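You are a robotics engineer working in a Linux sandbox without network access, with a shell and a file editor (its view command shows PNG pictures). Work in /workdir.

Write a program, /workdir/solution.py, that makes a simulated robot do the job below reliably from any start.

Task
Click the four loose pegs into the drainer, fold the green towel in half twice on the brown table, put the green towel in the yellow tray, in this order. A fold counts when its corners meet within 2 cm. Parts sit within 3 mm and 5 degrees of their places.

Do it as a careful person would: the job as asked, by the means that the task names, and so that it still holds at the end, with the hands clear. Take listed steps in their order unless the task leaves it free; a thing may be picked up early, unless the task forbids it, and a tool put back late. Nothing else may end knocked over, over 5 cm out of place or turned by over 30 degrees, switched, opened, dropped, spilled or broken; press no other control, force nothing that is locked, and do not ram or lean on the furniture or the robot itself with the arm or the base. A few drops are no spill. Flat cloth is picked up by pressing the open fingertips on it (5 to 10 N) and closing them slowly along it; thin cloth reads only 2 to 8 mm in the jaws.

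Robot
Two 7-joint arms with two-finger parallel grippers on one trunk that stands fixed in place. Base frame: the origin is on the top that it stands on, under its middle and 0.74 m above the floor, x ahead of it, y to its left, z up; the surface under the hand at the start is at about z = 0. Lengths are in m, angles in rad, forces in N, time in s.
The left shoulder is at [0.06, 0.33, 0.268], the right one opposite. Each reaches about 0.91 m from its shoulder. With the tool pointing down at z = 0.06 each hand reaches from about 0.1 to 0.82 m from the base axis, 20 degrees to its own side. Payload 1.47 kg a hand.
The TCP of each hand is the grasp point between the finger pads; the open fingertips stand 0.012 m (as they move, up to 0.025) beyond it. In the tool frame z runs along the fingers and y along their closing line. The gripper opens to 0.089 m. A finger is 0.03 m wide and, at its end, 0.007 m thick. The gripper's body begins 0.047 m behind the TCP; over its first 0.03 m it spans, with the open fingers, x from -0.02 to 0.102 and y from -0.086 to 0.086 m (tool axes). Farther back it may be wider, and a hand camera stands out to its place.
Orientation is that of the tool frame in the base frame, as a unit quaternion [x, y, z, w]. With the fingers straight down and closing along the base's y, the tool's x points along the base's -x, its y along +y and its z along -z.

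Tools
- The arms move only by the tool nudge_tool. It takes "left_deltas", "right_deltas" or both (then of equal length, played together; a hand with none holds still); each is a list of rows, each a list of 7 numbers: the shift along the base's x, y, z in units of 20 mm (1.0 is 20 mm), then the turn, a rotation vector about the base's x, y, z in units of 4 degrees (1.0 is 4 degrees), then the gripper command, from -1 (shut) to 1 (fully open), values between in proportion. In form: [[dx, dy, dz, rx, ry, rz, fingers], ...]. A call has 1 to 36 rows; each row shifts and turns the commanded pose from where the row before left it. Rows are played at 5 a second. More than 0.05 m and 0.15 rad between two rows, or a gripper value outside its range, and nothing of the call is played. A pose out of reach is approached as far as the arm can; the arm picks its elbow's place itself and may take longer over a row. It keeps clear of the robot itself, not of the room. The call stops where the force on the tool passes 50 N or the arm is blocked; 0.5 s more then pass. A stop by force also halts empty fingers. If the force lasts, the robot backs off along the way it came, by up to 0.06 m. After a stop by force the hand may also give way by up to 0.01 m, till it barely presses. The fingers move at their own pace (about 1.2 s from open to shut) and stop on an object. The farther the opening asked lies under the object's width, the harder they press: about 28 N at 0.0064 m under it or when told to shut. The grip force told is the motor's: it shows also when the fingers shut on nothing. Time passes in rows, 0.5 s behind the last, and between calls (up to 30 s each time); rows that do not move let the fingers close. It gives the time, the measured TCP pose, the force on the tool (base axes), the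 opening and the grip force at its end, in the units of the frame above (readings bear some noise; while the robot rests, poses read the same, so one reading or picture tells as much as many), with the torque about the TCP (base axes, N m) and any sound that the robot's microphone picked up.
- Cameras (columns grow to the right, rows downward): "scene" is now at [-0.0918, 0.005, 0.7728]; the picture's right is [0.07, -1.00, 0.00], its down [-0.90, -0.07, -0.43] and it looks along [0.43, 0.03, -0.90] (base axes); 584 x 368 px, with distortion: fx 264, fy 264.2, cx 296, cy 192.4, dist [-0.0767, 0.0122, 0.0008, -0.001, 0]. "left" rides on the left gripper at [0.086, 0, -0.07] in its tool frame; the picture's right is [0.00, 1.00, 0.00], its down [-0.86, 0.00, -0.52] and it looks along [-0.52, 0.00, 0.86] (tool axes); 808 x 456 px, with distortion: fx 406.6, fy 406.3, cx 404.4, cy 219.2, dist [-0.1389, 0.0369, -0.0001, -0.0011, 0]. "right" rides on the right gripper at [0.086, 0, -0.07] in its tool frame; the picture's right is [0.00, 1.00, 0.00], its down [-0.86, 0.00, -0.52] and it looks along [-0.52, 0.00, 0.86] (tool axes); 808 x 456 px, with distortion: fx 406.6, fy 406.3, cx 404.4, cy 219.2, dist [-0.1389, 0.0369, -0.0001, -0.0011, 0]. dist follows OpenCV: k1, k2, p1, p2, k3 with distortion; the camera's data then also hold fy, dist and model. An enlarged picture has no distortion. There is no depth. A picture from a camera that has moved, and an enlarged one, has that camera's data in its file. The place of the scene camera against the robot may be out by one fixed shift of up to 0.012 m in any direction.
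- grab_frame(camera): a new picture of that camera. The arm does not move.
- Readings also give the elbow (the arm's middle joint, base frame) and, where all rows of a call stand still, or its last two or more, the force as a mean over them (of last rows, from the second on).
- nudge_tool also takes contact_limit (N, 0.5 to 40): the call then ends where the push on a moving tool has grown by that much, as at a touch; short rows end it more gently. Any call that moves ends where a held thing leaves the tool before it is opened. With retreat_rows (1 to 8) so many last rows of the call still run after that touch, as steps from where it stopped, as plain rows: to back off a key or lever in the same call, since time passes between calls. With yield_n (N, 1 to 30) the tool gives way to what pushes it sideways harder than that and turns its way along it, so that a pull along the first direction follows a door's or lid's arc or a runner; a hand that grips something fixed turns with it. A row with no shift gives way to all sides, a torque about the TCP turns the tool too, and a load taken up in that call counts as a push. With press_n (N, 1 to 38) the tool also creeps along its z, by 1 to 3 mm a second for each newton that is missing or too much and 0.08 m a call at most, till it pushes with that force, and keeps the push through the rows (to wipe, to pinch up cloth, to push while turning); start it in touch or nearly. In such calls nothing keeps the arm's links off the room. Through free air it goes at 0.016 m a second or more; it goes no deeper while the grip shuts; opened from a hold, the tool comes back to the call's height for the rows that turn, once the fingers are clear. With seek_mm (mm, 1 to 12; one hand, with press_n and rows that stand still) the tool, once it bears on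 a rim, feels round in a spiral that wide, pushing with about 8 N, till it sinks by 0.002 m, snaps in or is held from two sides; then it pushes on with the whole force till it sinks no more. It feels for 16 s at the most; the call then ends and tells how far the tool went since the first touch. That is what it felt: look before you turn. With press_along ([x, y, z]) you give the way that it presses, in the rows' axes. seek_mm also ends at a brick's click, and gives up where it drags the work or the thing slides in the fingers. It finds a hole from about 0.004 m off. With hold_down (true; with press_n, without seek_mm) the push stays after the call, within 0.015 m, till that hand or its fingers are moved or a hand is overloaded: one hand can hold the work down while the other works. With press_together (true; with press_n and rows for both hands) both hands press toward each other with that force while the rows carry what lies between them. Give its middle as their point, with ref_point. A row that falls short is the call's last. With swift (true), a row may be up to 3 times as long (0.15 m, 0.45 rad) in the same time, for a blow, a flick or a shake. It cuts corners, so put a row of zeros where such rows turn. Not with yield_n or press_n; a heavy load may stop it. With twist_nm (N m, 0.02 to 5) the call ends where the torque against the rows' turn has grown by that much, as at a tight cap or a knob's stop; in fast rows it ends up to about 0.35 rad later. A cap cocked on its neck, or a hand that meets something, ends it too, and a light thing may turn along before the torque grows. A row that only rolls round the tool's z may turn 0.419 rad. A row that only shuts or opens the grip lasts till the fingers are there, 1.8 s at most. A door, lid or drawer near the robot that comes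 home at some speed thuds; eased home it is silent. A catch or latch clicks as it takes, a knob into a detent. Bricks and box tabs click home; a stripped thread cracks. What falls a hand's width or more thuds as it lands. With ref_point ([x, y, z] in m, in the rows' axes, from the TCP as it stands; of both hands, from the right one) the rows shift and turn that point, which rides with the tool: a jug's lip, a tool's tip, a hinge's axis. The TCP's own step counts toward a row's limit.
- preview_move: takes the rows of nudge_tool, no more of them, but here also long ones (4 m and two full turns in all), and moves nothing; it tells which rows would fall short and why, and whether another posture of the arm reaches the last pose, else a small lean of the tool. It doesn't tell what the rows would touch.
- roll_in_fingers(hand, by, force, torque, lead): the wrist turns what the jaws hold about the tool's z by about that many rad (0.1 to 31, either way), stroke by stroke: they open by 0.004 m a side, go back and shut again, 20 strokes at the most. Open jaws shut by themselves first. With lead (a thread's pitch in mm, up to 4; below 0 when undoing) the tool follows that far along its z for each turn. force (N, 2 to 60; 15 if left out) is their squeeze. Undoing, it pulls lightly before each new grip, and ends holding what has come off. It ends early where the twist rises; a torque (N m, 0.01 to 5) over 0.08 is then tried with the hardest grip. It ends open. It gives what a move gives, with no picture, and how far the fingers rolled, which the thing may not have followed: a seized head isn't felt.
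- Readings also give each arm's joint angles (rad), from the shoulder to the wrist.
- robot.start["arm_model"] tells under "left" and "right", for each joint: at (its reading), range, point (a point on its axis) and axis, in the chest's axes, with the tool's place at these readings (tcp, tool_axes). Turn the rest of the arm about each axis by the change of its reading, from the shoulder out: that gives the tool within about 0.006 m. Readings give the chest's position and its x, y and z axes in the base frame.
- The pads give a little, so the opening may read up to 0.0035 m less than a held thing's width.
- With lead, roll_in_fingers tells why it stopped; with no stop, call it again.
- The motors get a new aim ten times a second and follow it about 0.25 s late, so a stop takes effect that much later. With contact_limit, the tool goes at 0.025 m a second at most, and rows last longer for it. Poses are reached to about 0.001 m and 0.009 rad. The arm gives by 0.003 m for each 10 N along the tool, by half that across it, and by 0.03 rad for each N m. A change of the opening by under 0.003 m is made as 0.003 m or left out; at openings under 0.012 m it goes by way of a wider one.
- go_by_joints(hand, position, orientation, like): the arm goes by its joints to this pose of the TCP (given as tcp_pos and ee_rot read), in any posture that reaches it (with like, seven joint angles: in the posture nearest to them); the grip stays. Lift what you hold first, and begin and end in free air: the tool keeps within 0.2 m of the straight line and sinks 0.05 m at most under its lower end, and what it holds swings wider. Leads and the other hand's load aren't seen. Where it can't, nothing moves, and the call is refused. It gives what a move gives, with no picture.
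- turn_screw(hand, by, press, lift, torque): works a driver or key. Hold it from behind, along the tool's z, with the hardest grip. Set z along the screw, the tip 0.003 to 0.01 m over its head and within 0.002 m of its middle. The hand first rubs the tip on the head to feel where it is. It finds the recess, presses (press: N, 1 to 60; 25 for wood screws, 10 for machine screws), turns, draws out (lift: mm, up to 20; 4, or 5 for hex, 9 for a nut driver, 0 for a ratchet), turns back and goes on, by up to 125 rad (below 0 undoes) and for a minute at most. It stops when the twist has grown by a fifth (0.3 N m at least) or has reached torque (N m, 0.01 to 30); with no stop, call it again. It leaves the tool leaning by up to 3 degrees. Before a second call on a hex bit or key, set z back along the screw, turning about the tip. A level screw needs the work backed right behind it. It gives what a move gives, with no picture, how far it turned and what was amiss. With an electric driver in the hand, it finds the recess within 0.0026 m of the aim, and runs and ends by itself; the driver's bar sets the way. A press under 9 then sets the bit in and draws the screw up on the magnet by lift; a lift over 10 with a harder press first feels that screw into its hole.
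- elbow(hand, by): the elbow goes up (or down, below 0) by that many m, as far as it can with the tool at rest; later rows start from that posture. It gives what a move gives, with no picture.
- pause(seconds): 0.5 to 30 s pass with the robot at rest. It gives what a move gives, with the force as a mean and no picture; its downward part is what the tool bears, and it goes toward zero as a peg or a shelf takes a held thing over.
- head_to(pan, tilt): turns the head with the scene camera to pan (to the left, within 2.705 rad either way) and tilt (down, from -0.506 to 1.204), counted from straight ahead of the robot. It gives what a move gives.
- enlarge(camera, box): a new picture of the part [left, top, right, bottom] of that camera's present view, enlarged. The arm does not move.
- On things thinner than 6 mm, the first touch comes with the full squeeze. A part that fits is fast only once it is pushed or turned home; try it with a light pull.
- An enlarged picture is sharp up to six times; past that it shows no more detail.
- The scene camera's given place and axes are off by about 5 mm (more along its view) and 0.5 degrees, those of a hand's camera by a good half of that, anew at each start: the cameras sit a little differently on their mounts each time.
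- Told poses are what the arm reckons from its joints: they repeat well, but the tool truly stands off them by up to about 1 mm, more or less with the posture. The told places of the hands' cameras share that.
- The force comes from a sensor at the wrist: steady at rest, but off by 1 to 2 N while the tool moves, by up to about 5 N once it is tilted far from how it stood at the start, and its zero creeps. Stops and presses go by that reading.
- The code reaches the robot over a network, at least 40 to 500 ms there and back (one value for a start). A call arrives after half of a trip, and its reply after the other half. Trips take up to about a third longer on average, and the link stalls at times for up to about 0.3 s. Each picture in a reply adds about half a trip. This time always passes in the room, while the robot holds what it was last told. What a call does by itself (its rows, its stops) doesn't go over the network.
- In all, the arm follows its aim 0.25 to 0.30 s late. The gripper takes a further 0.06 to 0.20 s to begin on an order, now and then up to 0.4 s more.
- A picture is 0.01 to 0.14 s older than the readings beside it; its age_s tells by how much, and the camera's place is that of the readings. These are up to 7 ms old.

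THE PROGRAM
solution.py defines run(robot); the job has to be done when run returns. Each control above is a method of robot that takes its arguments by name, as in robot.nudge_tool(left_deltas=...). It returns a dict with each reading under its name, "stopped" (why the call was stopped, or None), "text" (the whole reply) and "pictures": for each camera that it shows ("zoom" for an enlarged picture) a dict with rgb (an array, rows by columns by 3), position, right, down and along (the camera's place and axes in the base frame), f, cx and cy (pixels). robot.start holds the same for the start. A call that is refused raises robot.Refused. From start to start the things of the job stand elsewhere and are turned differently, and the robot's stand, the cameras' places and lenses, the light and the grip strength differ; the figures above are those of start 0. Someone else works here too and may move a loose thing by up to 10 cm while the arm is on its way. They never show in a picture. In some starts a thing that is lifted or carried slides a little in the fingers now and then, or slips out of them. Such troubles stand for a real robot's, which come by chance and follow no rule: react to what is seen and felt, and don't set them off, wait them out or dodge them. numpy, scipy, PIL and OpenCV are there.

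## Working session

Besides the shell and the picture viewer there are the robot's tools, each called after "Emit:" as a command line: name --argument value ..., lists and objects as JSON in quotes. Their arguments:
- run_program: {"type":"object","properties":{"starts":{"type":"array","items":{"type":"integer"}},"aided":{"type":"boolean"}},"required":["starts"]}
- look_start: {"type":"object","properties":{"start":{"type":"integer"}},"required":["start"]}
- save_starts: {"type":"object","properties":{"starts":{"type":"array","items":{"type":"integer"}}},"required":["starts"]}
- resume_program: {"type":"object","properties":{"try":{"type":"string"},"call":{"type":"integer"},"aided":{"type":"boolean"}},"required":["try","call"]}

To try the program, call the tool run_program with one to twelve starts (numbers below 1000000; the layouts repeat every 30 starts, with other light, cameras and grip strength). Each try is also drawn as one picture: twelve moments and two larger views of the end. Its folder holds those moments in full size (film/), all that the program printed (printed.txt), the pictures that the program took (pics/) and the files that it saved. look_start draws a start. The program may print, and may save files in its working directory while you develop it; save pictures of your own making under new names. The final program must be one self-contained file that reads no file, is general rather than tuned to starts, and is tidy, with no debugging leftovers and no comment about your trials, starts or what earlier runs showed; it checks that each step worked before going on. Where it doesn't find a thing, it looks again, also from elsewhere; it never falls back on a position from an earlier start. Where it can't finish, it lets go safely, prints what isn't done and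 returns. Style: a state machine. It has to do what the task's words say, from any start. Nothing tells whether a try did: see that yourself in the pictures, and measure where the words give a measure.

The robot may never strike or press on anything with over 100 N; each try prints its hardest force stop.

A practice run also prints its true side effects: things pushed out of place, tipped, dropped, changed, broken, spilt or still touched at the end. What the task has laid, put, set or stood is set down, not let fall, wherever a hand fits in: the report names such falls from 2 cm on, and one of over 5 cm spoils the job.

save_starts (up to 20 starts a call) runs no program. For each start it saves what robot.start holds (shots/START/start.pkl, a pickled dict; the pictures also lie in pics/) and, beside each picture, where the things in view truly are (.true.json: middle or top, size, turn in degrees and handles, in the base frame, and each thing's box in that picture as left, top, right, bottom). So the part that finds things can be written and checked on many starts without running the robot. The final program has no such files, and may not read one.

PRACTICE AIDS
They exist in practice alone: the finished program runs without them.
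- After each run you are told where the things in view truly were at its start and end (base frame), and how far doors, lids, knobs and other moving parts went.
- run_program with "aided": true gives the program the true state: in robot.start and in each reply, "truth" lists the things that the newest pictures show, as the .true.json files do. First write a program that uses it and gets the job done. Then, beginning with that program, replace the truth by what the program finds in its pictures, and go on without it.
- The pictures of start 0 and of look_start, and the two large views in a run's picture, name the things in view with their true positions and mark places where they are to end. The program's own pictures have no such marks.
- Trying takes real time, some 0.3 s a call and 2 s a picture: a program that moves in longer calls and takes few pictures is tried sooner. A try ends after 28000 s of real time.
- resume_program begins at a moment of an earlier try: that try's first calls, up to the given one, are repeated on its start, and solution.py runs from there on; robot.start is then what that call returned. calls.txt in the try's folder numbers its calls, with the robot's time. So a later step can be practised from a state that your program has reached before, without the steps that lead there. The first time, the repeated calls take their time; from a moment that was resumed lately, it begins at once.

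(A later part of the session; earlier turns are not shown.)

```bash
cd /workdir; python dev/sq.py 072 t | cut -c1-1500; for s in 398 417; do echo; grep -E " (socket|tap|press|proud|peg|heard|stopped|state) " runs/072_start$s/log.txt | grep -B9 -A3 "left the tool" | cut -c1-150; done
```

```text
363 !the_peg_met_its_socket's! room[v26] SZ[v28] n w6.7 T[v31] n w6.1 O[v33] s343 E[v34] h3 w2.6 O[v36] s338 SZ[v37] n w2.9 h9 IRON h11 w2.6 O[v42] s332 SZ[v43] h0 w2.6 h12 IRON h1 w2.6 O[v48] s350 SZ[v49] x2/z1 f3 x11/z1 f16 IRON f13 h14 IRON h14 w2.6 T[v59] h3 w2.6 O[v61] s399 E[v62] h4 w2.6 O[v64] s350 SZ[v65] h1 w2.6 h0 w2.6 O[v69] s352 SZ[v70] x0/z1 f0 x0/z1 f0 w2.6/2.6 F1[v77] draw_back[v78] o-2 !the_towel's_end_does_not! PD[v79] room[v80] SZ[v81] h0 w2.6 T[v84] h0 w5.1 O[v86] s363 E[v87] h15 IRON h15 w2.6 O[v90] s338 SZ[v91] h0 w2.6 n T[v95] h3 w2.6 O[v97] s404 E[v98] h0 w2.6 O[v100] s352
364 !the_peg_met_its_socket's! room[v26] SZ[v28] h0 none n w4.0 T[v33] h0 w2.0 O[v35] s375 E[v36] h0 w2.4 O[v38] s348 SZ[v39] h2 w2.4 h0 w2.4 O[v43] s348 SZ[v44] x0/z1 f1 x0/z2 f0 w2.4/2.4 F1[v51] draw_back[v52] o-4 !the_towel's_end_does_not! PD[v53] room[v54] SZ[v55] h0 w2.4 T[v58] n w2.8 O[v60] s380 E[v61] h0 w2.4 O[v63] s326 SZ[v64] n w2.0 T[v67] n w2.8 O[v69] s419 E[v70] h2 w2.4 O[v72] s349 SZ[v73] h3 w2.8 h5 w2.4 O[v77] s349 SZ[v78] x0/z1 f1 x0/z1 f0 w2.4/2.4 F1[v85] draw_back[v86] o12 F2[v87] o7 carry[v95] o23 check_towel[v100] towel_done[v101] tidy_up[v101]
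371 !the_peg_met_its_socket's! room[v26] SZ[v28] h0 w5.6 T[v31] h0 w2.4 O[v33] s354 E[v34] SZ[v35] h3 w2.4 h2 w2.8 O[v39] s343 E[v40] n SZ[v42] n w6.8 h5 w2.4 O[v46] s347 SZ[v47] n w7.2 T[v50] none h0 w2.8 O[v53] s345 E[v54] SZ[v55] n w7.6 h13 IRON h3 w2.4 O[v60] s310 SZ[v61] n w8.0 h1 w2.4 O[v65] s348 SZ[v66] n w11.2 T[v69] h1 w3.2 O[v71] s352 E[v72] SZ[v73] n w12.4 T[v76] n w2.8 O[v78] s365 E[v79] SZ[v80] n w5.2 T[v83] n w6.0 O[v85] s350 E[v86] h6 w2.4 O[v88] s310
396 !the_peg_met_its_socket's! room[v26] SZ[v28] n w4.8 T[v31] h0 w2.4 O[v33] s348 E[v34] h10 IRON h13 w2.4 O[v37] s303 SZ[v38] h3 w2.4 h1 w2.9 O[v42] s349 SZ[v43] x0/z6 f1 x0/z1 f0 w2.4/2.4 F1[v50] draw_back[v51] o12 F2[v52] o12 carry[v60] o25 check_towel[v65] towel_done[v66] tidy_up[v66]
398 !the_peg_met_its_socket's! !stopped_in_row_6_(right! !no_peg_was_found! !no_peg_was_found! !no_peg_was_found! !no_peg_was_found! !no_peg_was_found! !no_peg_was_found! !no_peg_was_found! !no_peg_was_found! !no_peg_was_found! !no_peg_was_found! !no_peg_was_found! !no_peg_was_found! !no_peg_was_found!
403 !the_peg_met_its_socket's! room[v26] SZ[v28] h0 w5.6 T[v31] n w4.8 O[v33] s293 E[v34] SZ[v35] h3 w2.4 T[v38] n w2.8 O[v40] s316 E[v41] h0 w1.6 h0 w2.0 O[v44] s321 SZ[v45] h4 w2.4 h0 w2.4 O[v49] s304 SZ[v50] h0 w2.4 h0 w2.4 O[v54] s302 SZ[v55] x0/z1 f0 x0/z1 f0 h4 w2.4 h2 w2.4 O[v64] s351 SZ[v65] x5/z11 f0 x0/z4 f0 w2.4/2.4 F1[v72] draw_back[v73] o12 F2[v74] o10 carry[v82] o24 check_towel[v87] towel_done[v88] tidy_up[v88]
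405 !the_peg_met_its_socket's! room[v26] SZ[v28] n w5.5 T[v31] n w6.0 O[v33] s336 E[v34] h1 w2.4 O[v36] s354 SZ[v37] h0 w2.4 h1 w2.4 O[v41] s352 SZ[v42] x0/z2 f0 x0/z1 f4 w2.4/2.4 F1[v49] draw_back[v50] o14 F2[v51] o14 carry[v59] o11 check_towel[v64] towel_done[v65] tidy_up[v65]
406 !the_peg_met_its_socket's! room[v26] SZ[v28] h21 IRON n w2.5 T[v32] h0 w2.5 O[v34] s296 E[v35] SZ[v36] h3 w2.5 h1 w2.5 O[v40] s349 SZ[v41] x0/z10 f0 x0/z1 f0 w2.5/2.5 F1[v48] draw_back[v49] o14 F2[v50] o8 carry[v58] o22 check_towel[v63] towel_done[v64] tidy_up[v64]
407 !the_peg_met_its_socket's! room[v26] SZ[v28] n w4.1 T[v31] n w2.0 O[v33] s336 E[v34] h0 w2.3 O[v36] s355 SZ[v37] n w2.9 h3 w2.3 O[v41] s307 SZ[v42] h1 w2.3 h0 w2.3 O[v46] s352 SZ[v47] x0/z1 f1 x0/z1 f0 w2.3/2.3 F1[v54] draw_back[v55] o-2 !the_towel's_end_does_not! PD[v56] room[v57] SZ[v58] h2 w0.0 h3 w0.0 h0 w0.0 h0 w2.3 h0 w0.0 h1 w0.0 h0 w0.0 T[v67] h12 IRON h15 w2.9 O[v70] s348 SZ[v71] h0 w2.3 h2 w2.3 O[v75] s327 SZ[v76] x0/z1 f0 x0/z1 f0 w0.0/2.9 SZ[v84] x2/z1 f1 x2/z1 f2 h1 w2.3 h0 w2.3 O[v93] s350 SZ[v94] x0/z9 f0 x0/z1 f0 w2.3/2.3 F1[v101] draw_back[v102] o-2 !the_towel's_end_does_not! PD[v103] room[v104]
412 !the_peg_met_its_socket's! room[v26] SZ[v28] n w3.2 T[v31] n w3.2 O[v33] s321 E[v34] h1 w2.4 O[v36] s321 SZ[v37] h2 w2.4 h0 w6.5 O[v41] s349 E[v42] SZ[v43] h4 w1.6 h9 w2.4 h4 w2.4 O[v48] s344 E[v49] SZ[v50] n w3.6 T[v53] n w4.0 O[v55] s372 E[v56] SZ[v57] h6 w2.4 h6 w2.4 O[v61] s348 E[v62] h6 w2.4 O[v64] s391 SZ[v65] h2 w2.4 T[v68] h1 w2.4 O[v70] s396 E[v71] h4 w1.9 O[v73] s352 SZ[v74] x2/z8 f0 x3/z1 f3 h7 w2.4 h1 w2.4 O[v83] s352 SZ[v84] x0/z1 f0 x0/z7 f0 w2.4/2.4 F1[v91] draw_back[v92] o8 F2[v93] o8 !the_towel_slipped_out! PD[v97] room[v98]
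416 !the_peg_met_its_socket's! room[v26] SZ[v28] n w7.6 T[v31] NOTAIL SZ[v32] n w3.2 T[v35] NOTAIL SZ[v36] n w3.6 T[v39] NOTAIL SZ[v40] n w3.2 T[v43] n w0.0 n w2.0 O[v46] s390 E[v47] SZ[v48] h0 w2.4 n T[v52] h0 w2.4 O[v54] s350 SZ[v55] x0/z1 f0 x0/z2 f0 h0 w2.4 h1 w2.4 O[v64] s350 SZ[v65] x0/z7 f0 x0/z7 f0 w2.4/2.4 F1[v72] draw_back[v73] o14 F2[v74] o13 carry[v83] o20 check_towel[v88] towel_done[v89] tidy_up[v89]
417 !the_peg_met_its_socket's! !stopped_in_row_6_(left! !no_peg_was_found! !no_peg_was_found! !no_peg_was_found! !no_peg_was_found! !no_peg_was_found! !no_peg_was_found! !no_peg_was_found! !no_peg_was_found! !no_peg_was_found! !no_peg_was_found! !no_peg_was_found! !no_peg_was_found! !no_peg_was_found!

c89 t104 v22 state seat_peg 165
c90 t106 v22 heard snap
c90 t106 v22 press 17 [0.0018,-0.0015,-0.0004] snap
c91 t108 v22 proud -0.0002
c91 t108 v22 state leave_peg 174
c93 t110 v22 state fetch_peg 178
c99 t114 v24 peg [0.4137,-0.5196] 0.5589 -15
c103 t122 v24 state aim_peg 198
c105 t124 v24 heard thud
c105 t124 v24 stopped stopped in row 6 (right hand): the held thing left the tool; the commanded pose is now the measured one
c105 t124 v24 SETBACK stopped in row 6 (right hand): the held thing left the tool; the commanded pose is now the measured one
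c105 t124 v24 state clear_peg_hand 201
c107 t125 v25 state survey 203
c116 t132 v30 SETBACK no peg was found

c89 t127 v22 state seat_peg 195
c90 t129 v22 heard snap
c90 t129 v22 press 17 [0.0013,-0.0026,0.0001] snap
c91 t131 v22 proud 0.0001
c91 t131 v22 state leave_peg 205
c93 t134 v22 state fetch_peg 209
c99 t139 v24 peg [0.3989,-0.0008] 0.5502 -15
c103 t147 v24 state aim_peg 229
c105 t150 v24 heard thud
c105 t150 v24 stopped stopped in row 6 (left hand): the held thing left the tool; the commanded pose is now the measured one
c105 t150 v24 SETBACK stopped in row 6 (left hand): the held thing left the tool; the commanded pose is now the measured one
c105 t150 v24 state clear_peg_hand 233
c107 t152 v25 state survey 238
c116 t161 v30 SETBACK no peg was found
```

```bash
cd /workdir && python dev/st8.py 072 | cut -c1-260; python dev/lay4.py 072 | cut -c1-220
```

```text
363 v77 Afar g0 d1 z1  Bfar g0 d2 z1  nearz 13  8 o None None
364 v51 Afar g0 d2 z2  Bfar g1 d3 z1  nearz  3  2 o None None
364 v85 Afar g0 d4 z1  Bfar g1 d3 z1  nearz  3  3 |F1 A( -1  16 -11) B(  3   4  -4) o7 ex-8 |16 xy15 top-bot( -8 -13   5) |15 xy14 top-bot(-14   1   4) o 23 [2.8, 5.2]
396 v50 Afar g1 d4 z6  Bfar g0 d1 z1  nearz 10  6 |F1 A(  4   1  -6) B( 17   5   0) o12 ex-4 |21 xy16 top-bot(  7  -1  15) |17 xy13 top-bot(  5   1  12) o 25 [2.4, 4.8]
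403 v72 Afar g0 d4 z4  Bfar g0 d2 z11 nearz  3  4 |F1 A(  3   4  -3) B(  4   1  -1) o10 ex-3 |14 xy 9 top-bot( -6  -7  11) |13 xy 8 top-bot( -8  -2  10) o 24 [2.8, 4.4]
405 v49 Afar g4 d6 z1  Bfar g0 d4 z2  nearz  3 12 |F1 A( 13  -8  -7) B( 11  -9   0) o14 ex1 |15 xy15 top-bot( -2   3   4) |14 xy13 top-bot(  1   3   4) o 11 [2.9, 7.2]
406 v48 Afar g0 d2 z10 Bfar g0 d4 z1  nearz  3 15 |F1 A(  1   0  -6) B(  4  -3   2) o8 ex-4 |18 xy10 top-bot( -2  -1  17) |16 xy 6 top-bot( -2   2  16) o 22 [2.5, 4.8]
407 v54 Afar g1 d1 z1  Bfar g0 d3 z1  nearz  3  4 o None None
407 v101 Afar g0 d3 z9  Bfar g0 d2 z1  nearz  3  3 o None None
412 v91 Afar g0 d3 z7  Bfar g0 d1 z1  nearz  3 11 |F1 A( -4  23 -11) B( 11  -2  -1) o8 exNone o None [1.2]
416 v72 Afar g0 d2 z7  Bfar g0 d1 z7  nearz  5  4 |F1 A( -1   2  -3) B(  6   2  -2) o13 ex3 |10 xy 5 top-bot( -1  -1  10) |11 xy 4 top-bot( -3  -0  11) o 20 [2.4, 4.3]
364 |(  1 -11  4)( -5  -8 23) |( -2  -2  2)( -6 -12  0)( -8 -13  5) 16 |(-10  -2  0)(-14   1  4) 15 w5.2
396 |( -6  -4 12)( -1   1 20) |( -9  -1  2)(  3  -5  9)(  7  -1 15) 21 |(  5  -4  9)(  5   1 12) 17 w4.8
403 |( -5  -1 19)( -1  10 38) |( -3  -1  2)( -6  -4  4)( -6  -7 11) 14 |( -7  -2  4)( -8  -2 10) 13 w4.4
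405 |( -6  -6 14)(  1  11 21) |( -5   5  1)(-12  -8  0)( -2   3  4) 15 |( -8  -7  2)(  1   3  4) 14 w7.2
406 |(  1  -7  9)(  8  21 41) |( -4   2  0)( -3  -8  0)( -2  -1 17) 18 |( -3  -4  3)( -2   2 16) 16 w4.8
416 |(  1   8 24)( -1  11 30) |( -5  -0  2)(  0  -0  4)( -1  -1 10) 10 |( -2  -0  5)( -3  -0 11) 11 w4.3
0 15.7 1 2 6
-2 17.2 1 3 6
-4 18.5 1 4 6
-6 19.8 3 5 6
-8 21.2 4 5 6
```

```bash
cd /workdir && for s in 363 364 407; do grep -B12 -A3 "does not lie on" runs/072_start$s/log.txt | cut -c1-260 | grep -v "state\b.*xx" | tail -16; echo; done; cat dev/vw.py; cd dev; python vw.py 3 660 072_start363:77-79 072_start364:51-53 072_start407:54-56
```

```text
c402 t722 v73 tray now [-0.0007,0.0007] 0.003657
c405 t726 v74 outside corner left [0.4477,0.181] (0 true#2 1mm z0.001)
c409 t732 v75 far corner left [0.447,0.1814] (0 true#2 1mm z0.001)
c409 t732 v75 end left [0.447,0.1814] stripe 0.13 depth 0.224 inside -0.001366
c412 t737 v76 outside corner right [0.4524,-0.1916] (0 true#1 4mm z0.001)
c416 t742 v77 far corner right [0.4537,-0.1911] (0 true#1 2mm z0.001)
c416 t742 v77 end right [0.4537,-0.1911] stripe 0.1315 depth 0.224 inside -0.001594
c423 t764 v77 nipped (left right) (0.0256 0.0254 0.0061 0.0064 0.0051 0.0058) w (0.0026 0.0026) ([0.3134,0.1635,0.0263] [0.3175,-0.1792,0.0269])
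c423 t764 v77 state fold_once 1702
c427 t779 v78 state draw_back 1741
c434 t790 v79 end left [0.3717,0.2184]
c434 t790 v79 overhang -0.0025
c434 t790 v79 SETBACK the towel's end does not lie on the tray's rim
c434 t790 v79 state put_down 1769
c435 t790 v80   TRUTH [[0.306,-0.127,0.011],[0.31,-0.122,0.009],[0.321,0.219,0.031],[0.322,0.218,0.034]] open 0.46 top 0.034 tcp ([0.3227,0.2161,0.1742] [0.4216,-0.1172,0.0366])
c440 t797 v80 state make_room 1786

c239 t362 v47 tray now [-0.0022,0.0013] 0.003657
c242 t366 v48 outside corner left [0.4502,-0.019] (0 true#3 3mm z0.001)
c246 t371 v49 far corner left [0.4504,-0.0199] (0.0006635 true#3 3mm z0.001)
c246 t371 v49 end left [0.4504,-0.0199] stripe 0.1385 depth 0.22 inside -0.00581
c249 t374 v50 outside corner right [0.4408,-0.3877] (0 true#0 2mm z0.002)
c253 t379 v51 far corner right [0.4402,-0.3883] (0 true#0 2mm z0.002)
c253 t379 v51 end right [0.4402,-0.3883] stripe 0.1405 depth 0.224 inside -0.0002932
c260 t394 v51 nipped (left right) (0.0259 0.0257 0.0044 0.0076 0.0072 0.0072) w (0.0024 0.0024) ([0.3153,-0.0267,0.0263] [0.3046,-0.3684,0.0271])
c260 t394 v51 state fold_once 843
c264 t405 v52 state draw_back 883
c271 t415 v53 end right [0.3725,-0.4206]
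c271 t415 v53 overhang -0.0035
c271 t415 v53 SETBACK the towel's end does not lie on the tray's rim
c271 t415 v53 state put_down 911
c272 t415 v54   TRUTH [[0.324,-0.423,0.032],[0.325,-0.406,0.023],[0.301,-0.077,0.003],[0.307,-0.082,0.001]] open 0.47 top 0.032 tcp ([0.4206,-0.0865,0.0365] [0.3229,-0.4193,0.1747])
c277 t422 v54 state make_room 932

c542 t908 v97 tray now [-0.0011,0.0007] -0.002593
c545 t911 v98 outside corner left [0.4317,0.1183] (0 true#2 4mm z0.009)
c549 t916 v99 far corner left [0.4304,0.1192] (0 true#2 3mm z0.009)
c549 t916 v99 end left [0.4304,0.1192] stripe 0.131 depth 0.224 inside -0.004992
c552 t920 v100 outside corner right [0.4176,-0.2489] (0 true#1 3mm z0.001)
c556 t925 v101 far corner right [0.4157,-0.2506] (0 true#1 2mm z0.001)
c556 t925 v101 end right [0.4157,-0.2506] stripe 0.131 depth 0.222 inside -0.0004041
c563 t940 v101 nipped (left right) (0.0259 0.0251 0.0043 0.0061 0.0041 0.0052) w (0.0023 0.0023) ([0.2951,0.1089,0.0266] [0.2798,-0.2341,0.0265])
c563 t940 v101 state fold_once 1968
c567 t952 v102 state draw_back 2014
c574 t963 v103 end left [0.3465,0.1685]
c574 t963 v103 overhang -0.0025
c574 t963 v103 SETBACK the towel's end does not lie on the tray's rim
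c574 t963 v103 state put_down 2049
c575 t963 v104   TRUTH [[0.286,-0.178,0.004],[0.287,-0.176,0.003],[0.298,0.175,0.029],[0.295,0.164,0.035]] open 0.46 top 0.035 tcp ([0.2996,0.1664,0.175] [0.3989,-0.1669,0.036])
c580 t970 v104 state make_room 2068

# vw.py cols width run:n,n,n run:n ...  -> view/a.png  (true corners marked when known)
from sv import *; from mont import *
ns=load_src(); ims=[];lab=[]; w=int(sys.argv[2])
for a in sys.argv[3:]:
    run,ns_=a.split(':'); R=recs(run); idx=[]
    for n in ns_.split(','): idx+=list(range(int(n.split('-')[0]),int(n.split('-')[-1])+1))
    for n in idx:
        if n in R:
            im=R[n]['pic']['rgb'][:,:,::-1].copy(); k=w/im.shape[1]; im=cv2.resize(im,(w,int(k*im.shape[0])),interpolation=cv2.INTER_AREA)
            for t in R[n].get('truth') or []:
                if 'own_corners' in t:
                    for i,p in enumerate(view_of(ns,R[n]).project(np.array(t['own_corners']))*k):
                        if abs(p).max()<3000: p=tuple(int(v) for v in p); cv2.circle(im,p,3,(0,0,255),-1); cv2.putText(im,str(i),(p[0]+4,p[1]),0,.45,(255,255,255),1)
            ims.append(im); lab.append(f"{run.split('start')[-1]}:{n} {R[n]['cam']}")
cv2.imwrite('/workdir/view/a.png',mont(ims,int(sys.argv[1]),lab))
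```

View /workdir/view/a.png

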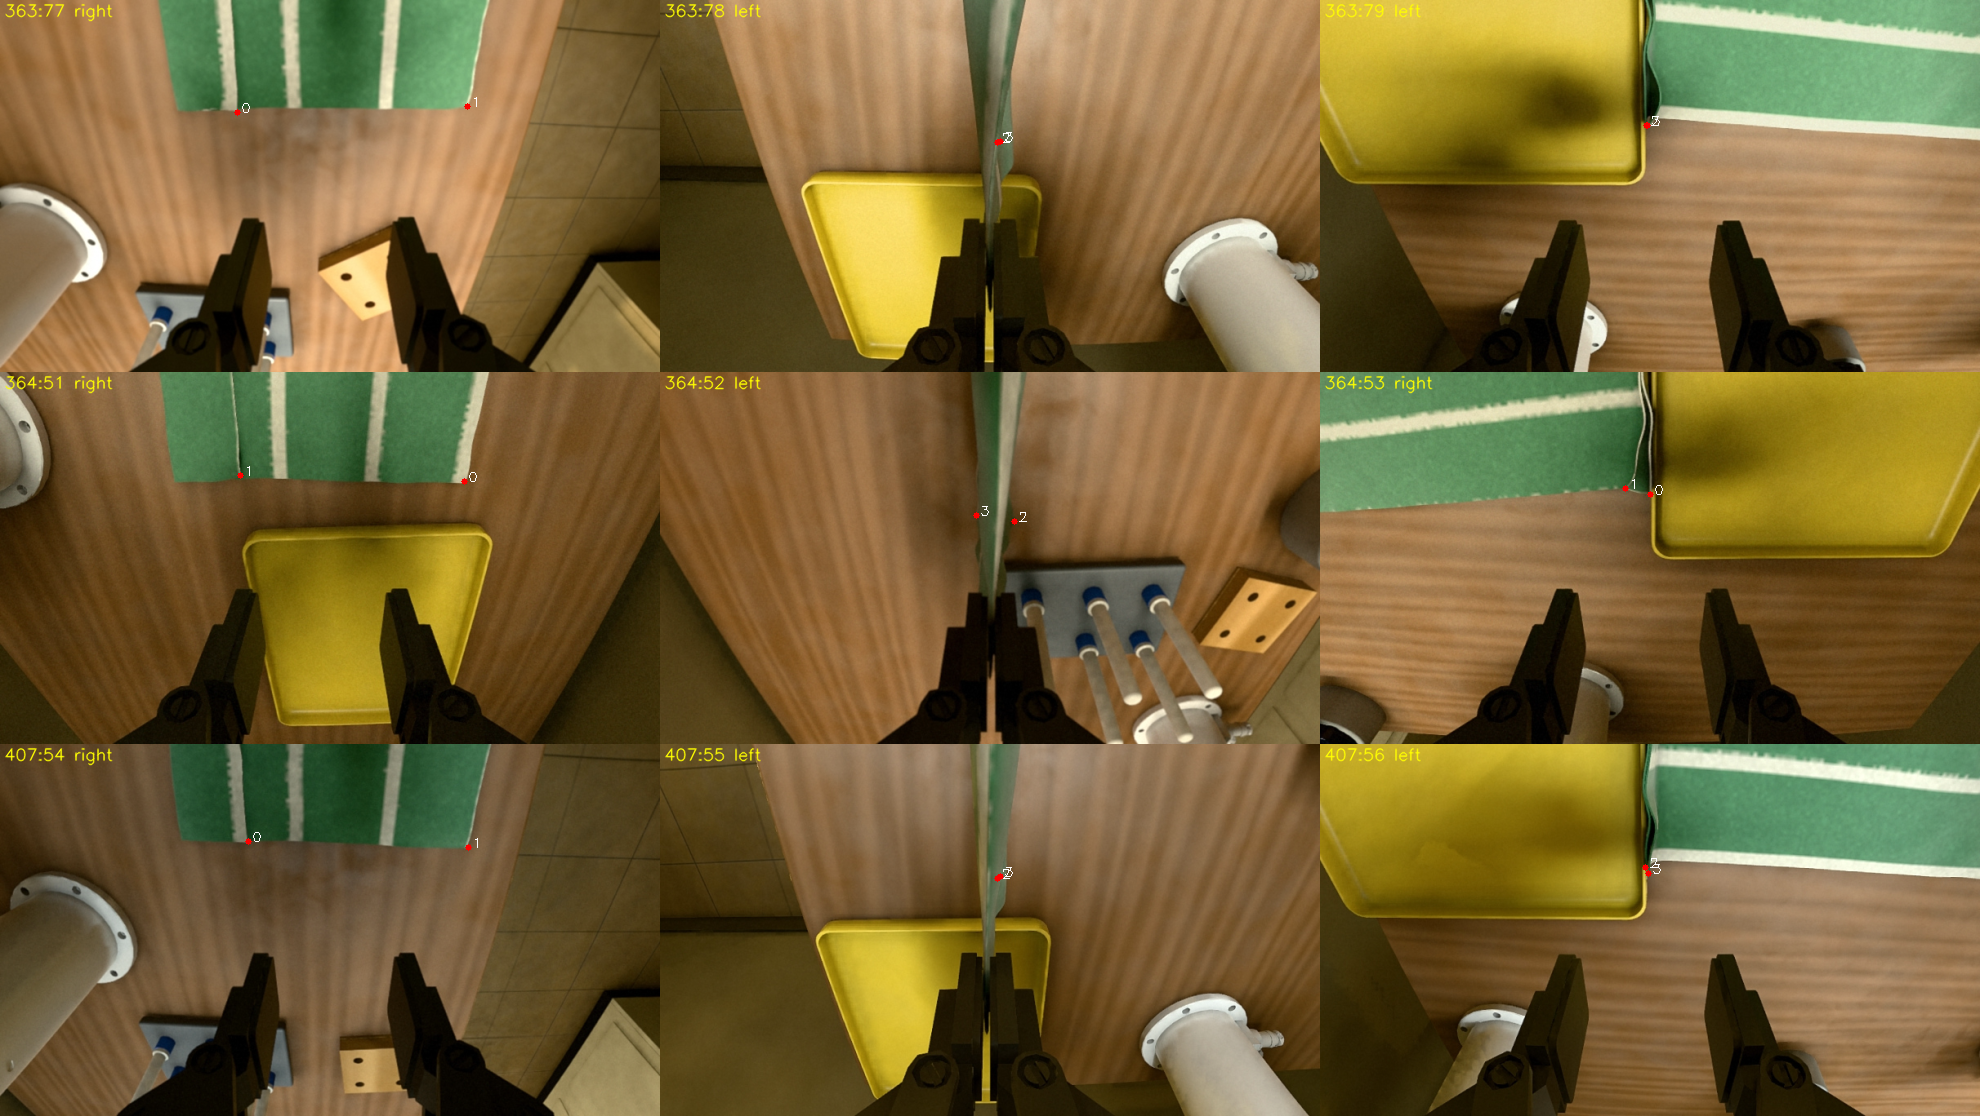

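```bash
cd /workdir && for r in 066 067 068 069 072; do echo $r $(python dev/sq.py $r | grep -o "draw_back\( o-\?[0-9]*\)*" | sed 's/draw_back/|/' | tr '\n' ' '); done; for d in 069_start364 072_start364 069_start380 072_start405; do echo $d; grep -A14 "state fold_once" runs/$d/log.txt | cut -c1-250 | head -9; done
```

```text
066 | o12 | o22 o20 | o19 | o14 | o14 | o21 o18 | o19 | o15 | o14 | o12 | o16 | o12
067 | o16 | o12 | o14 | o15 | o18 | o14 | o18 | o19 | o12 | o14 | o14 | o18
068
069 | o12 | o20 | o9 | o12 | o13 | o19 | o12 | o16 | o16 | o12
072 | o-2 | o-4 | o12 | o12 | o12 | o14 | o14 | o-2 | o-2 | o8 | o14
069_start364
c254 t380 v49 state fold_once 761
c258 t392 v50 state draw_back 799
c265 t403 v51 end right [0.3691,-0.4348]
c265 t403 v51 overhang 0.0115
c265 t403 v51   TRUTH [[0.315,-0.432,0.04],[0.319,-0.431,0.035],[0.312,-0.072,0.001],[0.307,-0.079,0.002]] open 0.48 top 0.04 tcp ([0.4239,-0.0865,0.037] [0.3253,-0.4184,0.1745])
c267 t406 v51 state fold_twice 832
c272 t412 v52   TRUTH [[0.315,-0.432,0.04],[0.319,-0.43,0.035],[0.311,-0.071,0.002],[0.306,-0.079,0.002]] open 0.5 top 0.04 tcp ([0.3603,0.2194,0.2603] [0.4702,-0.3651,0.3998])
c272 t412 v52 box ([0.3772,-0.2193] 1.605 [0.3094,0.1435]) width 0.1411
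c275 t416 v53 end right [0.3705,-0.4328]
072_start364
c260 t394 v51 state fold_once 843
c264 t405 v52 state draw_back 883
c271 t415 v53 end right [0.3725,-0.4206]
c271 t415 v53 overhang -0.0035
c271 t415 v53 SETBACK the towel's end does not lie on the tray's rim
c271 t415 v53 state put_down 911
c272 t415 v54   TRUTH [[0.324,-0.423,0.032],[0.325,-0.406,0.023],[0.301,-0.077,0.003],[0.307,-0.082,0.001]] open 0.47 top 0.032 tcp ([0.4206,-0.0865,0.0365] [0.3229,-0.4193,0.1747])
c277 t422 v54 state make_room 932
c277 t422 v54 plan 0.46 -0.195 tray ([0.3658,-0.5537] 1.574 [0.26,0.2]) -> [0.368,-0.555]
069_start380
c206 t394 v41 state fold_once 712
c210 t408 v42 state draw_back 758
c217 t419 v43 end right [0.3667,-0.3436]
c217 t419 v43 overhang 0.0125
c217 t419 v43   TRUTH [[0.309,0.018,0.001],[0.305,0.014,0.002],[0.315,-0.345,0.035],[0.316,-0.346,0.034]] open 0.47 top 0.036 tcp ([0.4222,0.0051,0.0358] [0.3244,-0.3262,0.1743])
c219 t424 v43 state fold_twice 812
c224 t432 v44   TRUTH [[0.308,0.018,0.001],[0.305,0.014,0.002],[0.315,-0.345,0.035],[0.316,-0.346,0.034]] open 0.49 top 0.036 tcp ([0.3597,0.2801,0.2601] [0.4701,-0.2696,0.4])
c224 t432 v44 box ([0.3765,-0.1287] 1.617 [0.3086,0.1503]) width 0.1426
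c227 t437 v45 end right [0.3685,-0.3424]
072_start405
c250 t378 v49 state fold_once 886
c254 t388 v50 state draw_back 925
c261 t398 v51 end right [0.3627,-0.4419]
c261 t398 v51 overhang 0.0145
c261 t398 v51   TRUTH [[0.315,-0.074,0.001],[0.304,-0.083,0.001],[0.31,-0.441,0.039],[0.323,-0.433,0.032]] open 0.49 top 0.039 tcp ([0.4218,-0.0901,0.0366] [0.3238,-0.4222,0.1752])
c263 t401 v51 state fold_twice 959
c268 t407 v52   TRUTH [[0.312,-0.075,0.001],[0.302,-0.084,0.001],[0.31,-0.441,0.039],[0.323,-0.433,0.032]] open 0.5 top 0.039 tcp ([0.3599,0.2201,0.2598] [0.471,-0.3655,0.3998])
c268 t407 v52 box ([0.3728,-0.2249] 1.621 [0.3129,0.1483]) width 0.1396
c271 t410 v53 end right [0.3647,-0.4421]
```

```bash
cd /workdir/dev; grep -E " state (size_up|take_ear|take_tail|open_up)| edge | ear | tilt|second|stretch" ../runs/072_start371/log.txt | cut -c1-170 | sed -n 1,70p; python - <<'E'
import re
L=open('/workdir/runs/072_start371/log.txt').read().splitlines()
print([ (l.split()[2],l.split()[4]) for l in L if ' state ' in l and l.split()[4] in('size_up','take_ear')])
E
python vw.py 4 490 072_start371:30,35,37,41,43,48,51,55,57,62,67,73,75,80,82,87
```

```text
c132 t221 v28 state size_up 330
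c137 t228 v30 edge ([0.2785,-0.1522] 1.991 [0.1297,0.0476]) 0.01969 {left:inf right:inf}
c146 t252 v31 state take_tail 429
c160 t288 v33 state open_up 564
c164 t298 v33 stretch 0.3535 (0.0024 0.0032) {left:True right:True} {left:0 right:0.054}
c168 t308 v34 tilt -9.171
c168 t308 v34 state take_ear 638
c172 t316 v35 ear left [0.2975,0.1495] 0.2704 0.7747 0.508 true#0 6mm z0.004
c172 t316 v35 ear left [0.239,0.163] 0.3167 0.7248 1.489 true#0 64mm z0.004
c172 t316 v35 ear left [0.386,0.0265] 0.2544 0.6957 0.4515 true#1 8mm z0.013
c173 t318 v35 state size_up 663
c180 t330 v37 edge ([0.3334,-0.0414] 1.78 [0.4365,0.0966]) 0.04414 {left:0 right:0.054}
c180 t330 v37 ear right [0.3033,-0.27] 0.2877 0.6705 0.7867 true#2 2mm z0.001
c180 t330 v37 ear left [0.2988,0.144] 0.2877 0.6705 0.7678 true#0 1mm z0.003
c180 t330 v37 ear left [0.3858,0.0225] 0.2659 0.6372 0.7226 true#1 4mm z0.013
c180 t330 v37 ear right [0.3033,-0.27] 0.3498 0.6038 0.6402 true#2 2mm z0.001
c180 t330 v37 ear left [0.2988,0.144] 0.2583 0.7656 0.7617 true#0 1mm z0.003
c180 t330 v37 ear left [0.3858,0.0225] 0.2368 0.7998 0.7053 true#1 4mm z0.013
c180 t330 v37 ear right [0.3033,-0.27] 0.2659 0.6372 0.874 true#2 2mm z0.001
c180 t330 v37 ear left [0.2988,0.144] 0.2486 0.8038 0.5378 true#0 1mm z0.003
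c180 t330 v37 ear left [0.3858,0.0225] 0.2333 0.7674 0.4606 true#1 4mm z0.013
c189 t348 v38 second [0.3033,-0.27] False -0.0807
c198 t364 v39 state open_up 751
c200 t371 v39 stretch 0.3431 (0.0024 0.0028) {left:True right:True} {left:0.003005 right:0.001649}
c203 t379 v40 tilt -15.4
c203 t379 v40 state take_ear 811
c207 t386 v41 ear left [0.2315,0.1675] 0.3316 0.7146 0.09987 true#1 61mm z0.013
c207 t386 v41 ear left [0.4265,0.088] 0.3105 0.6564 0.1403 true#0 7mm z0.001
c213 t398 v42 state size_up 861
c219 t408 v44 edge ([0.3033,-0.0272] 1.437 [0.3742,0.0893]) 0.04128 {left:0.003005 right:0.001649}
c219 t408 v44 ear left [0.4263,0.0803] 0.2935 0.4944 0.1092 true#0 1mm z0.001
c219 t408 v44 ear left [0.4263,0.0803] 0.2908 0.4948 0.1128 true#0 1mm z0.001
c219 t408 v44 ear left [0.4263,0.0803] 0.2892 0.5008 0.1243 true#0 1mm z0.001
c219 t408 v44 ear left [0.4263,0.0803] 0.2421 0.466 0.0009917 true#0 1mm z0.001
c219 t408 v44 ear left [0.4263,0.0803] 0.2809 0.4974 0.1274 true#0 1mm z0.001
c228 t428 v45 second [0.4263,0.0803] True -0.01405
c237 t444 v46 state open_up 982
c239 t451 v46 stretch 0.3472 (0.0024 0.0044) {left:True right:True} {left:0.004543 right:inf}
c243 t460 v47 tilt -1.597
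c244 t462 v47 state size_up 1049
c251 t475 v49 edge ([0.3027,-0.0244] 1.647 [0.3945,0.1564]) 0.03317 {left:0.004543 right:inf}
c260 t501 v50 state take_tail 1121
c279 t548 v53 state open_up 1290
c281 t555 v53 stretch 0.345 (0.0028 0.0064) {left:False right:True} {left:0 right:inf}
c284 t563 v54 tilt -7.048
c284 t563 v54 state take_ear 1354
c288 t570 v55 ear left [0.278,0.178] 0.3246 0.8209 0.4138 true#0 13mm z0.017
c289 t573 v55 state size_up 1383
c296 t587 v57 edge ([0.3162,-0.0352] 1.299 [0.3913,0.2102]) 0.04042 {left:0 right:inf}
c296 t587 v57 ear left [0.3558,0.0945] 0.3019 0.698 0.2883 true#1 13mm z0.014
c296 t587 v57 ear left [0.3558,0.0945] 0.2956 0.7046 0.2878 true#1 13mm z0.014
c296 t587 v57 ear left [0.3558,0.0945] 0.293 0.6853 0.2549 true#1 13mm z0.014
c296 t587 v57 ear left [0.3558,0.0945] 0.2075 0.8708 0.2882 true#1 13mm z0.014
c305 t608 v58 second [0.3558,0.0945] True -0.0385
c323 t643 v60 state open_up 1534
c325 t649 v60 stretch 0.3105 (0.0024 0.0076) {left:True right:True} {left:0.002856 right:inf}
c328 t656 v61 tilt -25.98
c329 t659 v61 state size_up 1586
c336 t673 v63 edge ([0.3616,-0.0768] 1.166 [0.3465,0.0424]) 0.05394 {left:0.002856 right:inf}
c336 t673 v63 ear left [0.2328,0.1545] 0.3017 0.3623 0.07751 true#1 57mm z0.017
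c336 t673 v63 ear left [0.4383,0.072] 0.2972 0.4656 0.04805 true#0 2mm z0.002
c347 t697 v64 second [0.4383,0.072] True -0.021
c356 t713 v65 state open_up 1698
c358 t720 v65 stretch 0.3476 (0.0024 0.008) {left:True right:True} {left:0.001212 right:inf}
c361 t727 v66 tilt 2.341
c362 t730 v66 state size_up 1746
c369 t742 v68 edge ([0.2837,-0.0234] 1.518 [0.4036,0.1803]) 0.0317 {left:0.001212 right:inf}
c380 t763 v69 state take_tail 1799
c394 t797 v71 state open_up 1887
c396 t805 v71 stretch 0.3521 (0.0032 0.0056) {left:True right:True} {left:0.05499 right:inf}
[('v28', 'size_up'), ('v34', 'take_ear'), ('v35', 'size_up'), ('v40', 'take_ear'), ('v42', 'size_up'), ('v47', 'size_up'), ('v54', 'take_ear'), ('v55', 'size_up'), ('v61', 'size_up'), ('v66', 'size_up'), ('v72', 'take_ear'), ('v73', 'size_up'), ('v79', 'take_ear'), ('v80', 'size_up'), ('v86', 'take_ear')]
```

View /workdir/view/a.png

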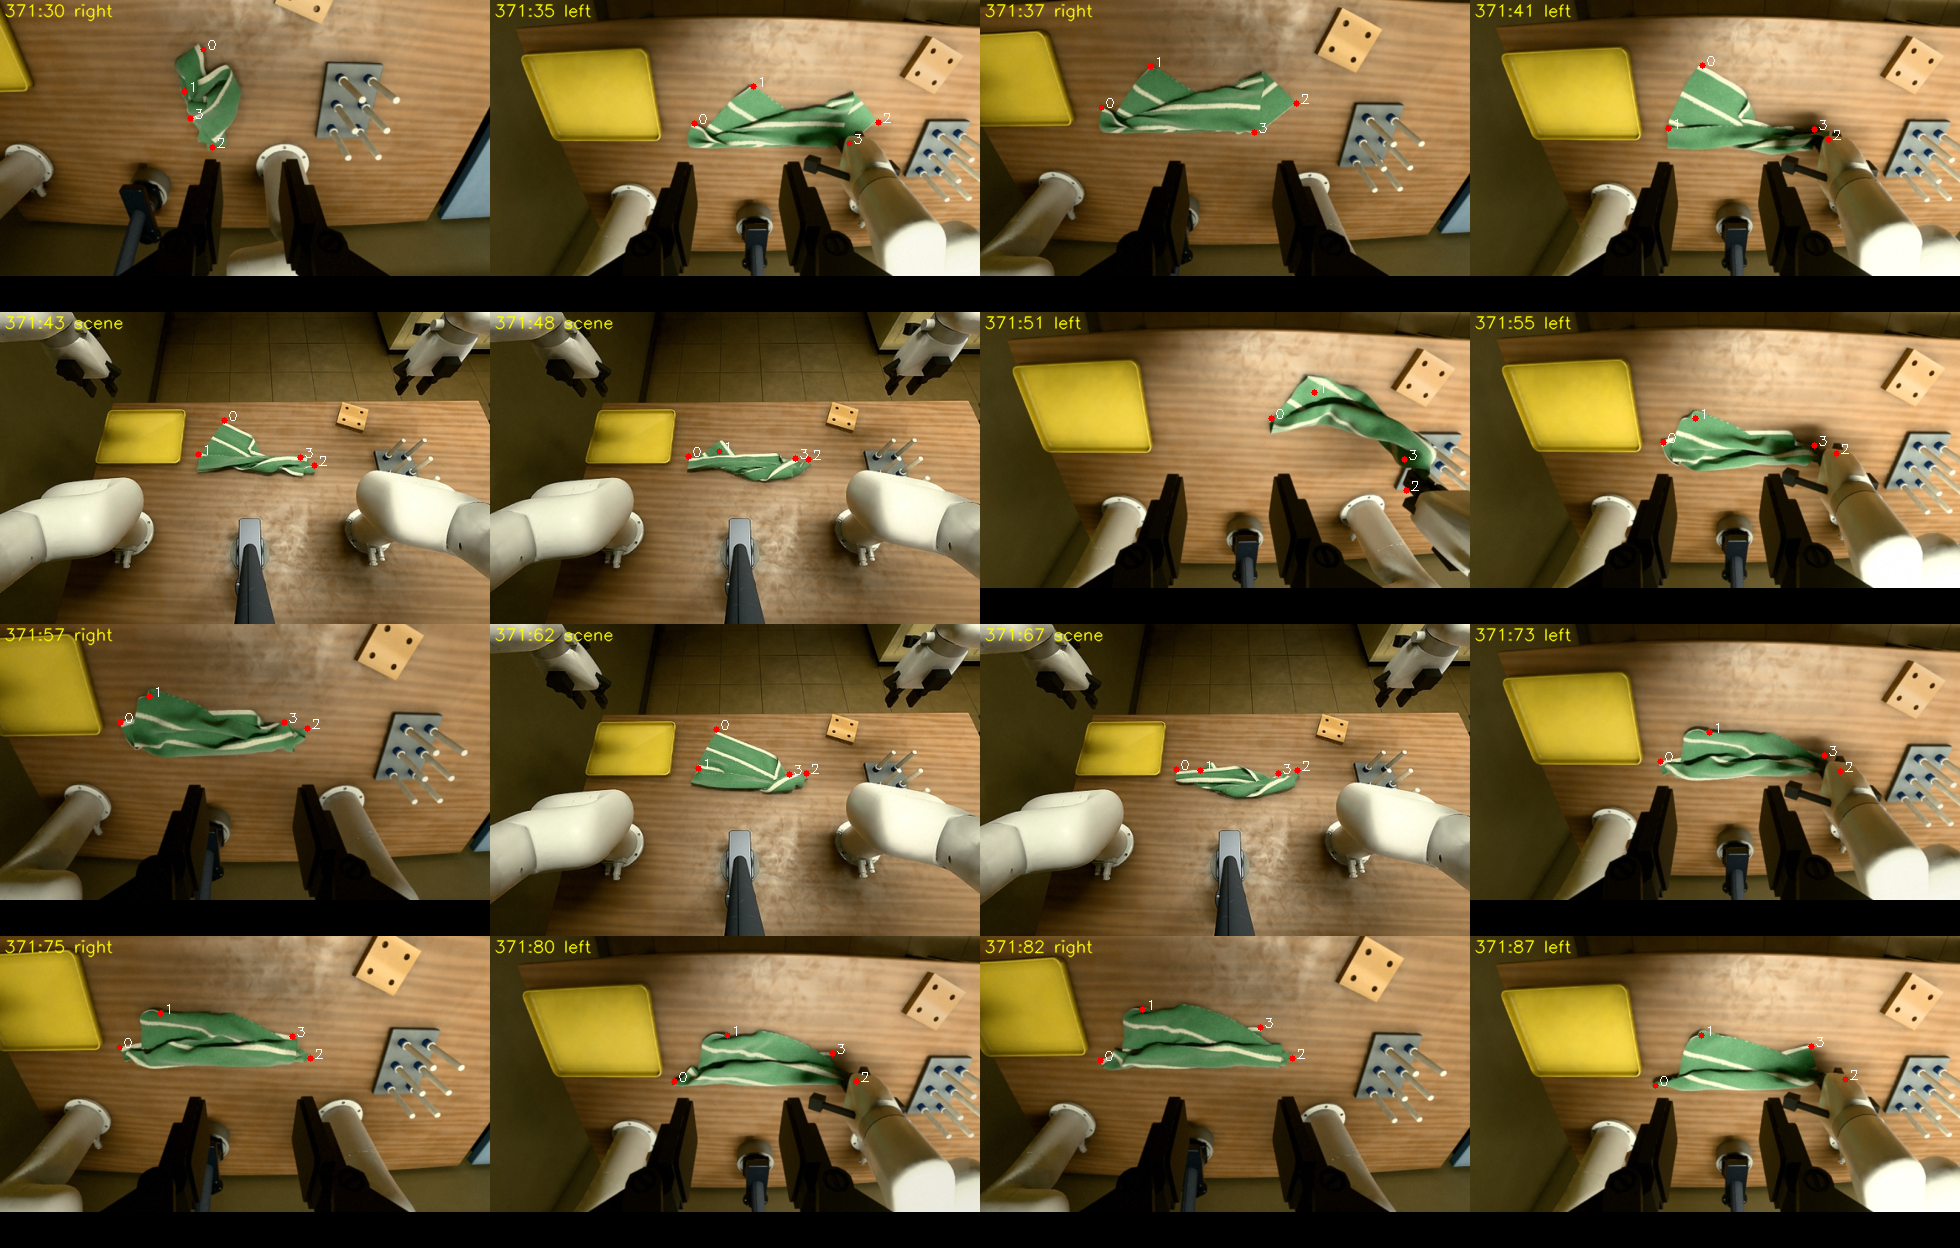

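```bash
cd /workdir; cat > dev/rounds.py <<'E'
import re,glob,sys,subprocess
rows=[]
for run in sys.argv[1:]:
  for f in sorted(glob.glob(f'/workdir/runs/{run}*/log.txt')):
    cur=None; rs=[]
    for l in open(f):
        p=l.split()
        if len(p)<5: continue
        if p[3]=='edge':
            a=float(re.search(r'\) (\S+) \{',l)[1]); cur=dict(a=a,t=int(p[1][1:]),s=[]); rs.append(cur)
        elif cur is None: continue
        elif p[3]=='state' and p[4] in('take_tail','open_up','take_ear','fold_once','put_down'): cur['s'].append(dict(take_tail='T',open_up='O',take_ear='E',fold_once='F1',put_down='PD')[p[4]])
        elif p[3]=='nipped': cur['s'].append('w'+'/'.join(f'{float(x)*1000:.1f}' for x in re.search(r' w \((.*?)\)',l)[1].split()))
        elif p[3]=='corner': cur['s'].append('none' if 'None' in l else 'n' if ' inf ' in l else 'h')
        elif p[3]=='no': cur['s'].append('NOTAIL')
        elif p[3]=='second': cur['s'].append('ear' if 'True' in l else '2nd')
        elif p[3]=='outside' and 'x' not in cur['s']: cur['s'].append('x')
    fl=[i for i,r in enumerate(rs) if 'F1' in r['s']]
    for i,r in enumerate(rs[:-1]):
        if 'F1' in r['s']: continue
        nxt=[k for k in fl if k>i]
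        rows.append((' '.join(r['s']),r['a'],rs[i+1]['a'],(rs[nxt[0]]['t']-r['t']) if nxt else -(rs[-1]['t']-r['t']),f.split('/')[-2][9:],i))
def key(s):
    s=re.sub(r'w([\d.]+)',lambda m:'' if float(m[1])<1.8 else '1' if float(m[1])<3.3 else '2' if float(m[1])<5 else '3',s)
    s=re.sub(r'(none|[nh]) (?=[nh]|none| )','',s); return re.sub(r'\s+',' ',s).replace('h ','h').replace('n ','n')
G={}
for r in rows: G.setdefault(key(r[0]),[]).append(r)
for k,v in sorted(G.items()):
    print(f'{k:34s}',' '.join(f'{r[1]*1000:.0f}>{r[2]*1000:.0f}({r[3]})' for r in v)[:230])
E
python dev/rounds.py 065 066 067 068 069 072
```

```text
 h1 2nd h1 O E                     40>39(474)
 h1 ear T h1 O                     51>65(401)
 n1 T h1 O E                       43>39(287)
 n1 T n2 O                         73>47(-194)
 n1 T n3 O                         33>33(367)
h1 2nd h1 O E                      63>37(-273) 43>24(368)
h1 2nd h1 O E h1 O                 59>83(97) 66>83(103) 59>86(87) 54>53(303)
h1 2nd h1 O E n                    44>41(-594)
h1 2nd h3 O E                      50>40(543)
h1 2nd nT h1 O                     59>80(177)
h1 2nd nT h1 O E h1 O              45>84(114)
h1 2nd nT n1 O                     54>51(243) 54>59(-302)
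h1 2nd nT n1 O E h1 O              41>83(-269) 40>85(132)
h1 2nd nT n2 O                     59>38(-198)
h1 2nd none T n1 O                 57>63(-377)
h1 2nd none T n1 O E               60>45(200)
h1 T NOTAIL                        20>23(-521) 27>24(-151) 31>28(-180) 18>20(463) 20>23(301) 23>20(237) 28>16(-120) 29>21(-119)
h1 T h1 O                          51>78(169) 58>56(-124) 52>73(-301)
h1 T h1 O E h1 O                   44>85(108) 85>69(-180) 54>87(106) 51>72(219) 41>86(127) 20>43(496) 53>80(202)
h1 T h3 O                          83>65(-131)
h1 T h3 O E h1 O                   51>49(-131)
h1 T n1 O                          47>64(-88)
h1 T n1 O E h1 O                   49>71(217) 32>57(285) 59>85(112) 26>91(124) 51>43(280) 44>73(321)
h1 T n2 O                          53>54(327) 59>54(-395)
h1 T n3 O                          55>72(219)
h1 T n3 O E h1 O                   48>72(283) 25>69(-311)
h1 ear h1 O                        71>85(65) 84>84(50) 51>72(-295) 72>85(-246) 51>54(160) 78>84(81) 52>82(-317) 82>63(-263) 72>86(64) 72>83(134) 83>87(74) 56>88(114) 88>88(59) 61>51(168) 61>86(51) 72>86(75) 70>85(52) 83>81(-57) 74>87(60) 105>86(59) 76>85(52) 77>87(
h1 ear nT h1 O E h1 O              52>81(232)
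h1 ear nT n2 O                     63>39(-177)
h1 ear none T n1 O E h1 O          89>87(109)
h2 2nd h1 O                        25>48(352)
h2 T n1 O E                        20>32(369)
h2 T n3 O                          59>41(-359)
h2 ear h1 O                        69>37(-203)
h3 T h1 O                          37>58(-205)
h3 T h1 O E                        20>44(-696)
h3 T n2 O E                        21>44(409)
n1 T NOTAIL                        18>19(471) 23>26(173) 21>23(-65) 19>16(386)
n1 T h1 O                          22>72(174)
n1 T h1 O E                        18>49(331) 37>41(222) 20>81(149)
n1 T h1 O E h1 O                   20>83(109) 17>81(194) 18>82(575) 21>85(101) 18>52(353) 21>86(128)
n1 T n1 O                          32>59(175) 23>59(-449) 39>56(188) 37>64(-146)
n1 T n1 O E                        18>65(507) 18>59(286)
n1 T n1 O E h1 O                   24>66(-104) 19>91(172) 43>89(172) 21>50(660)
n1 T n3 O                          20>57(-478)
n1 T n3 O E h1 O                   21>77(155)
n1 ear h1 O                        51>61(103) 54>26(-289) 80>83(-115) 58>44(316) 84>105(134) 56>80(283) 47>59(166) 63>83(389) 56>84(112)
n1 ear h2 O                        46>60(260)
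n1 ear nT n2 O E h1 O              65>43(424)
n1 ear none T h1 O E               59>54(-370)
n2 T NOTAIL                        24>16(302) 16>23(235) 16>18(339)
n2 T h1 O                          22>53(404)
n2 T h1 O E h1 O                   42>51(369) 19>83(115) 24>84(176) 22>72(181)
n2 T h2 O E                        19>40(220)
n2 T n1 O                          24>84(145) 39>64(-83) 24>61(274) 19>70(136)
n2 T n1 O E                        22>37(328) 24>59(181)
n2 T n1 O E h1 O                   33>47(270) 21>44(307) 21>56(231)
n2 T n2 O                          21>44(182)
n2 T n2 O E                        39>54(393)
n2 T n2 O E h1 O                   19>72(318)
n2 T none NOTAIL                   20>18(529)
n2 ear h1 O                        53>74(136) 43>47(202) 57>65(179) 44>55(178) 55>74(120)
n2 ear h3 O                        47>81(130)
n3 T NOTAIL                        22>20(365) 21>19(440)
n3 T PD                            19>25(424)
n3 T h1 O                          22>43(274)
n3 T h1 O E                        19>32(266) 33>40(-449) 32>41(-182)
n3 T h1 O E h1 O                   22>66(207) 21>76(190) 20>84(152) 33>85(316) 23>75(-578) 20>84(188)
n3 T n1 O                          22>59(-480) 38>29(-103) 20>55(306) 27>56(357)
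n3 T n1 O E                        20>53(241) 20>24(412) 41>44(-89)
n3 T n1 O E h1 O                   28>74(-133) 21>78(160) 20>85(171) 20>70(222) 24>73(280)
n3 T n2 O                          22>42(448) 21>27(431)
n3 T n2 O E                        20>33(449)
n3 T n2 O E h1 O                   22>58(432)
n3 T n3 O E h1 O                   26>80(-235) 23>63(513) 21>91(163)
n3 T n3 O E n                      20>38(-566)
n3 ear h1 O                        41>33(-516) 40>54(-337) 54>32(-251)
n3 ear nT n1 O E h1 O              44>84(257)
n3 ear nT n2 O E                   38>59(-460)
none 3 T NOTAIL                    16>24(-70)
x /2.9                             84>80(159)
x h1 T h1 O                        75>65(-461)
x h1 T h1 O E h1 O                 84>84(234)
x h1 T h3 O E h1 O                 85>85(-260)
x h1 T n3 O E h1 O                 82>33(462)
x h1 ear h1 O                      81>87(102) 77>87(158) 87>87(81) 85>85(93) 79>86(81) 80>86(82) 80>86(89) 80>86(89)
x h1 ear none T h1 O E h1 O        85>85(156)
x h1 ear none T h3 O E h1 O        72>85(176)
```

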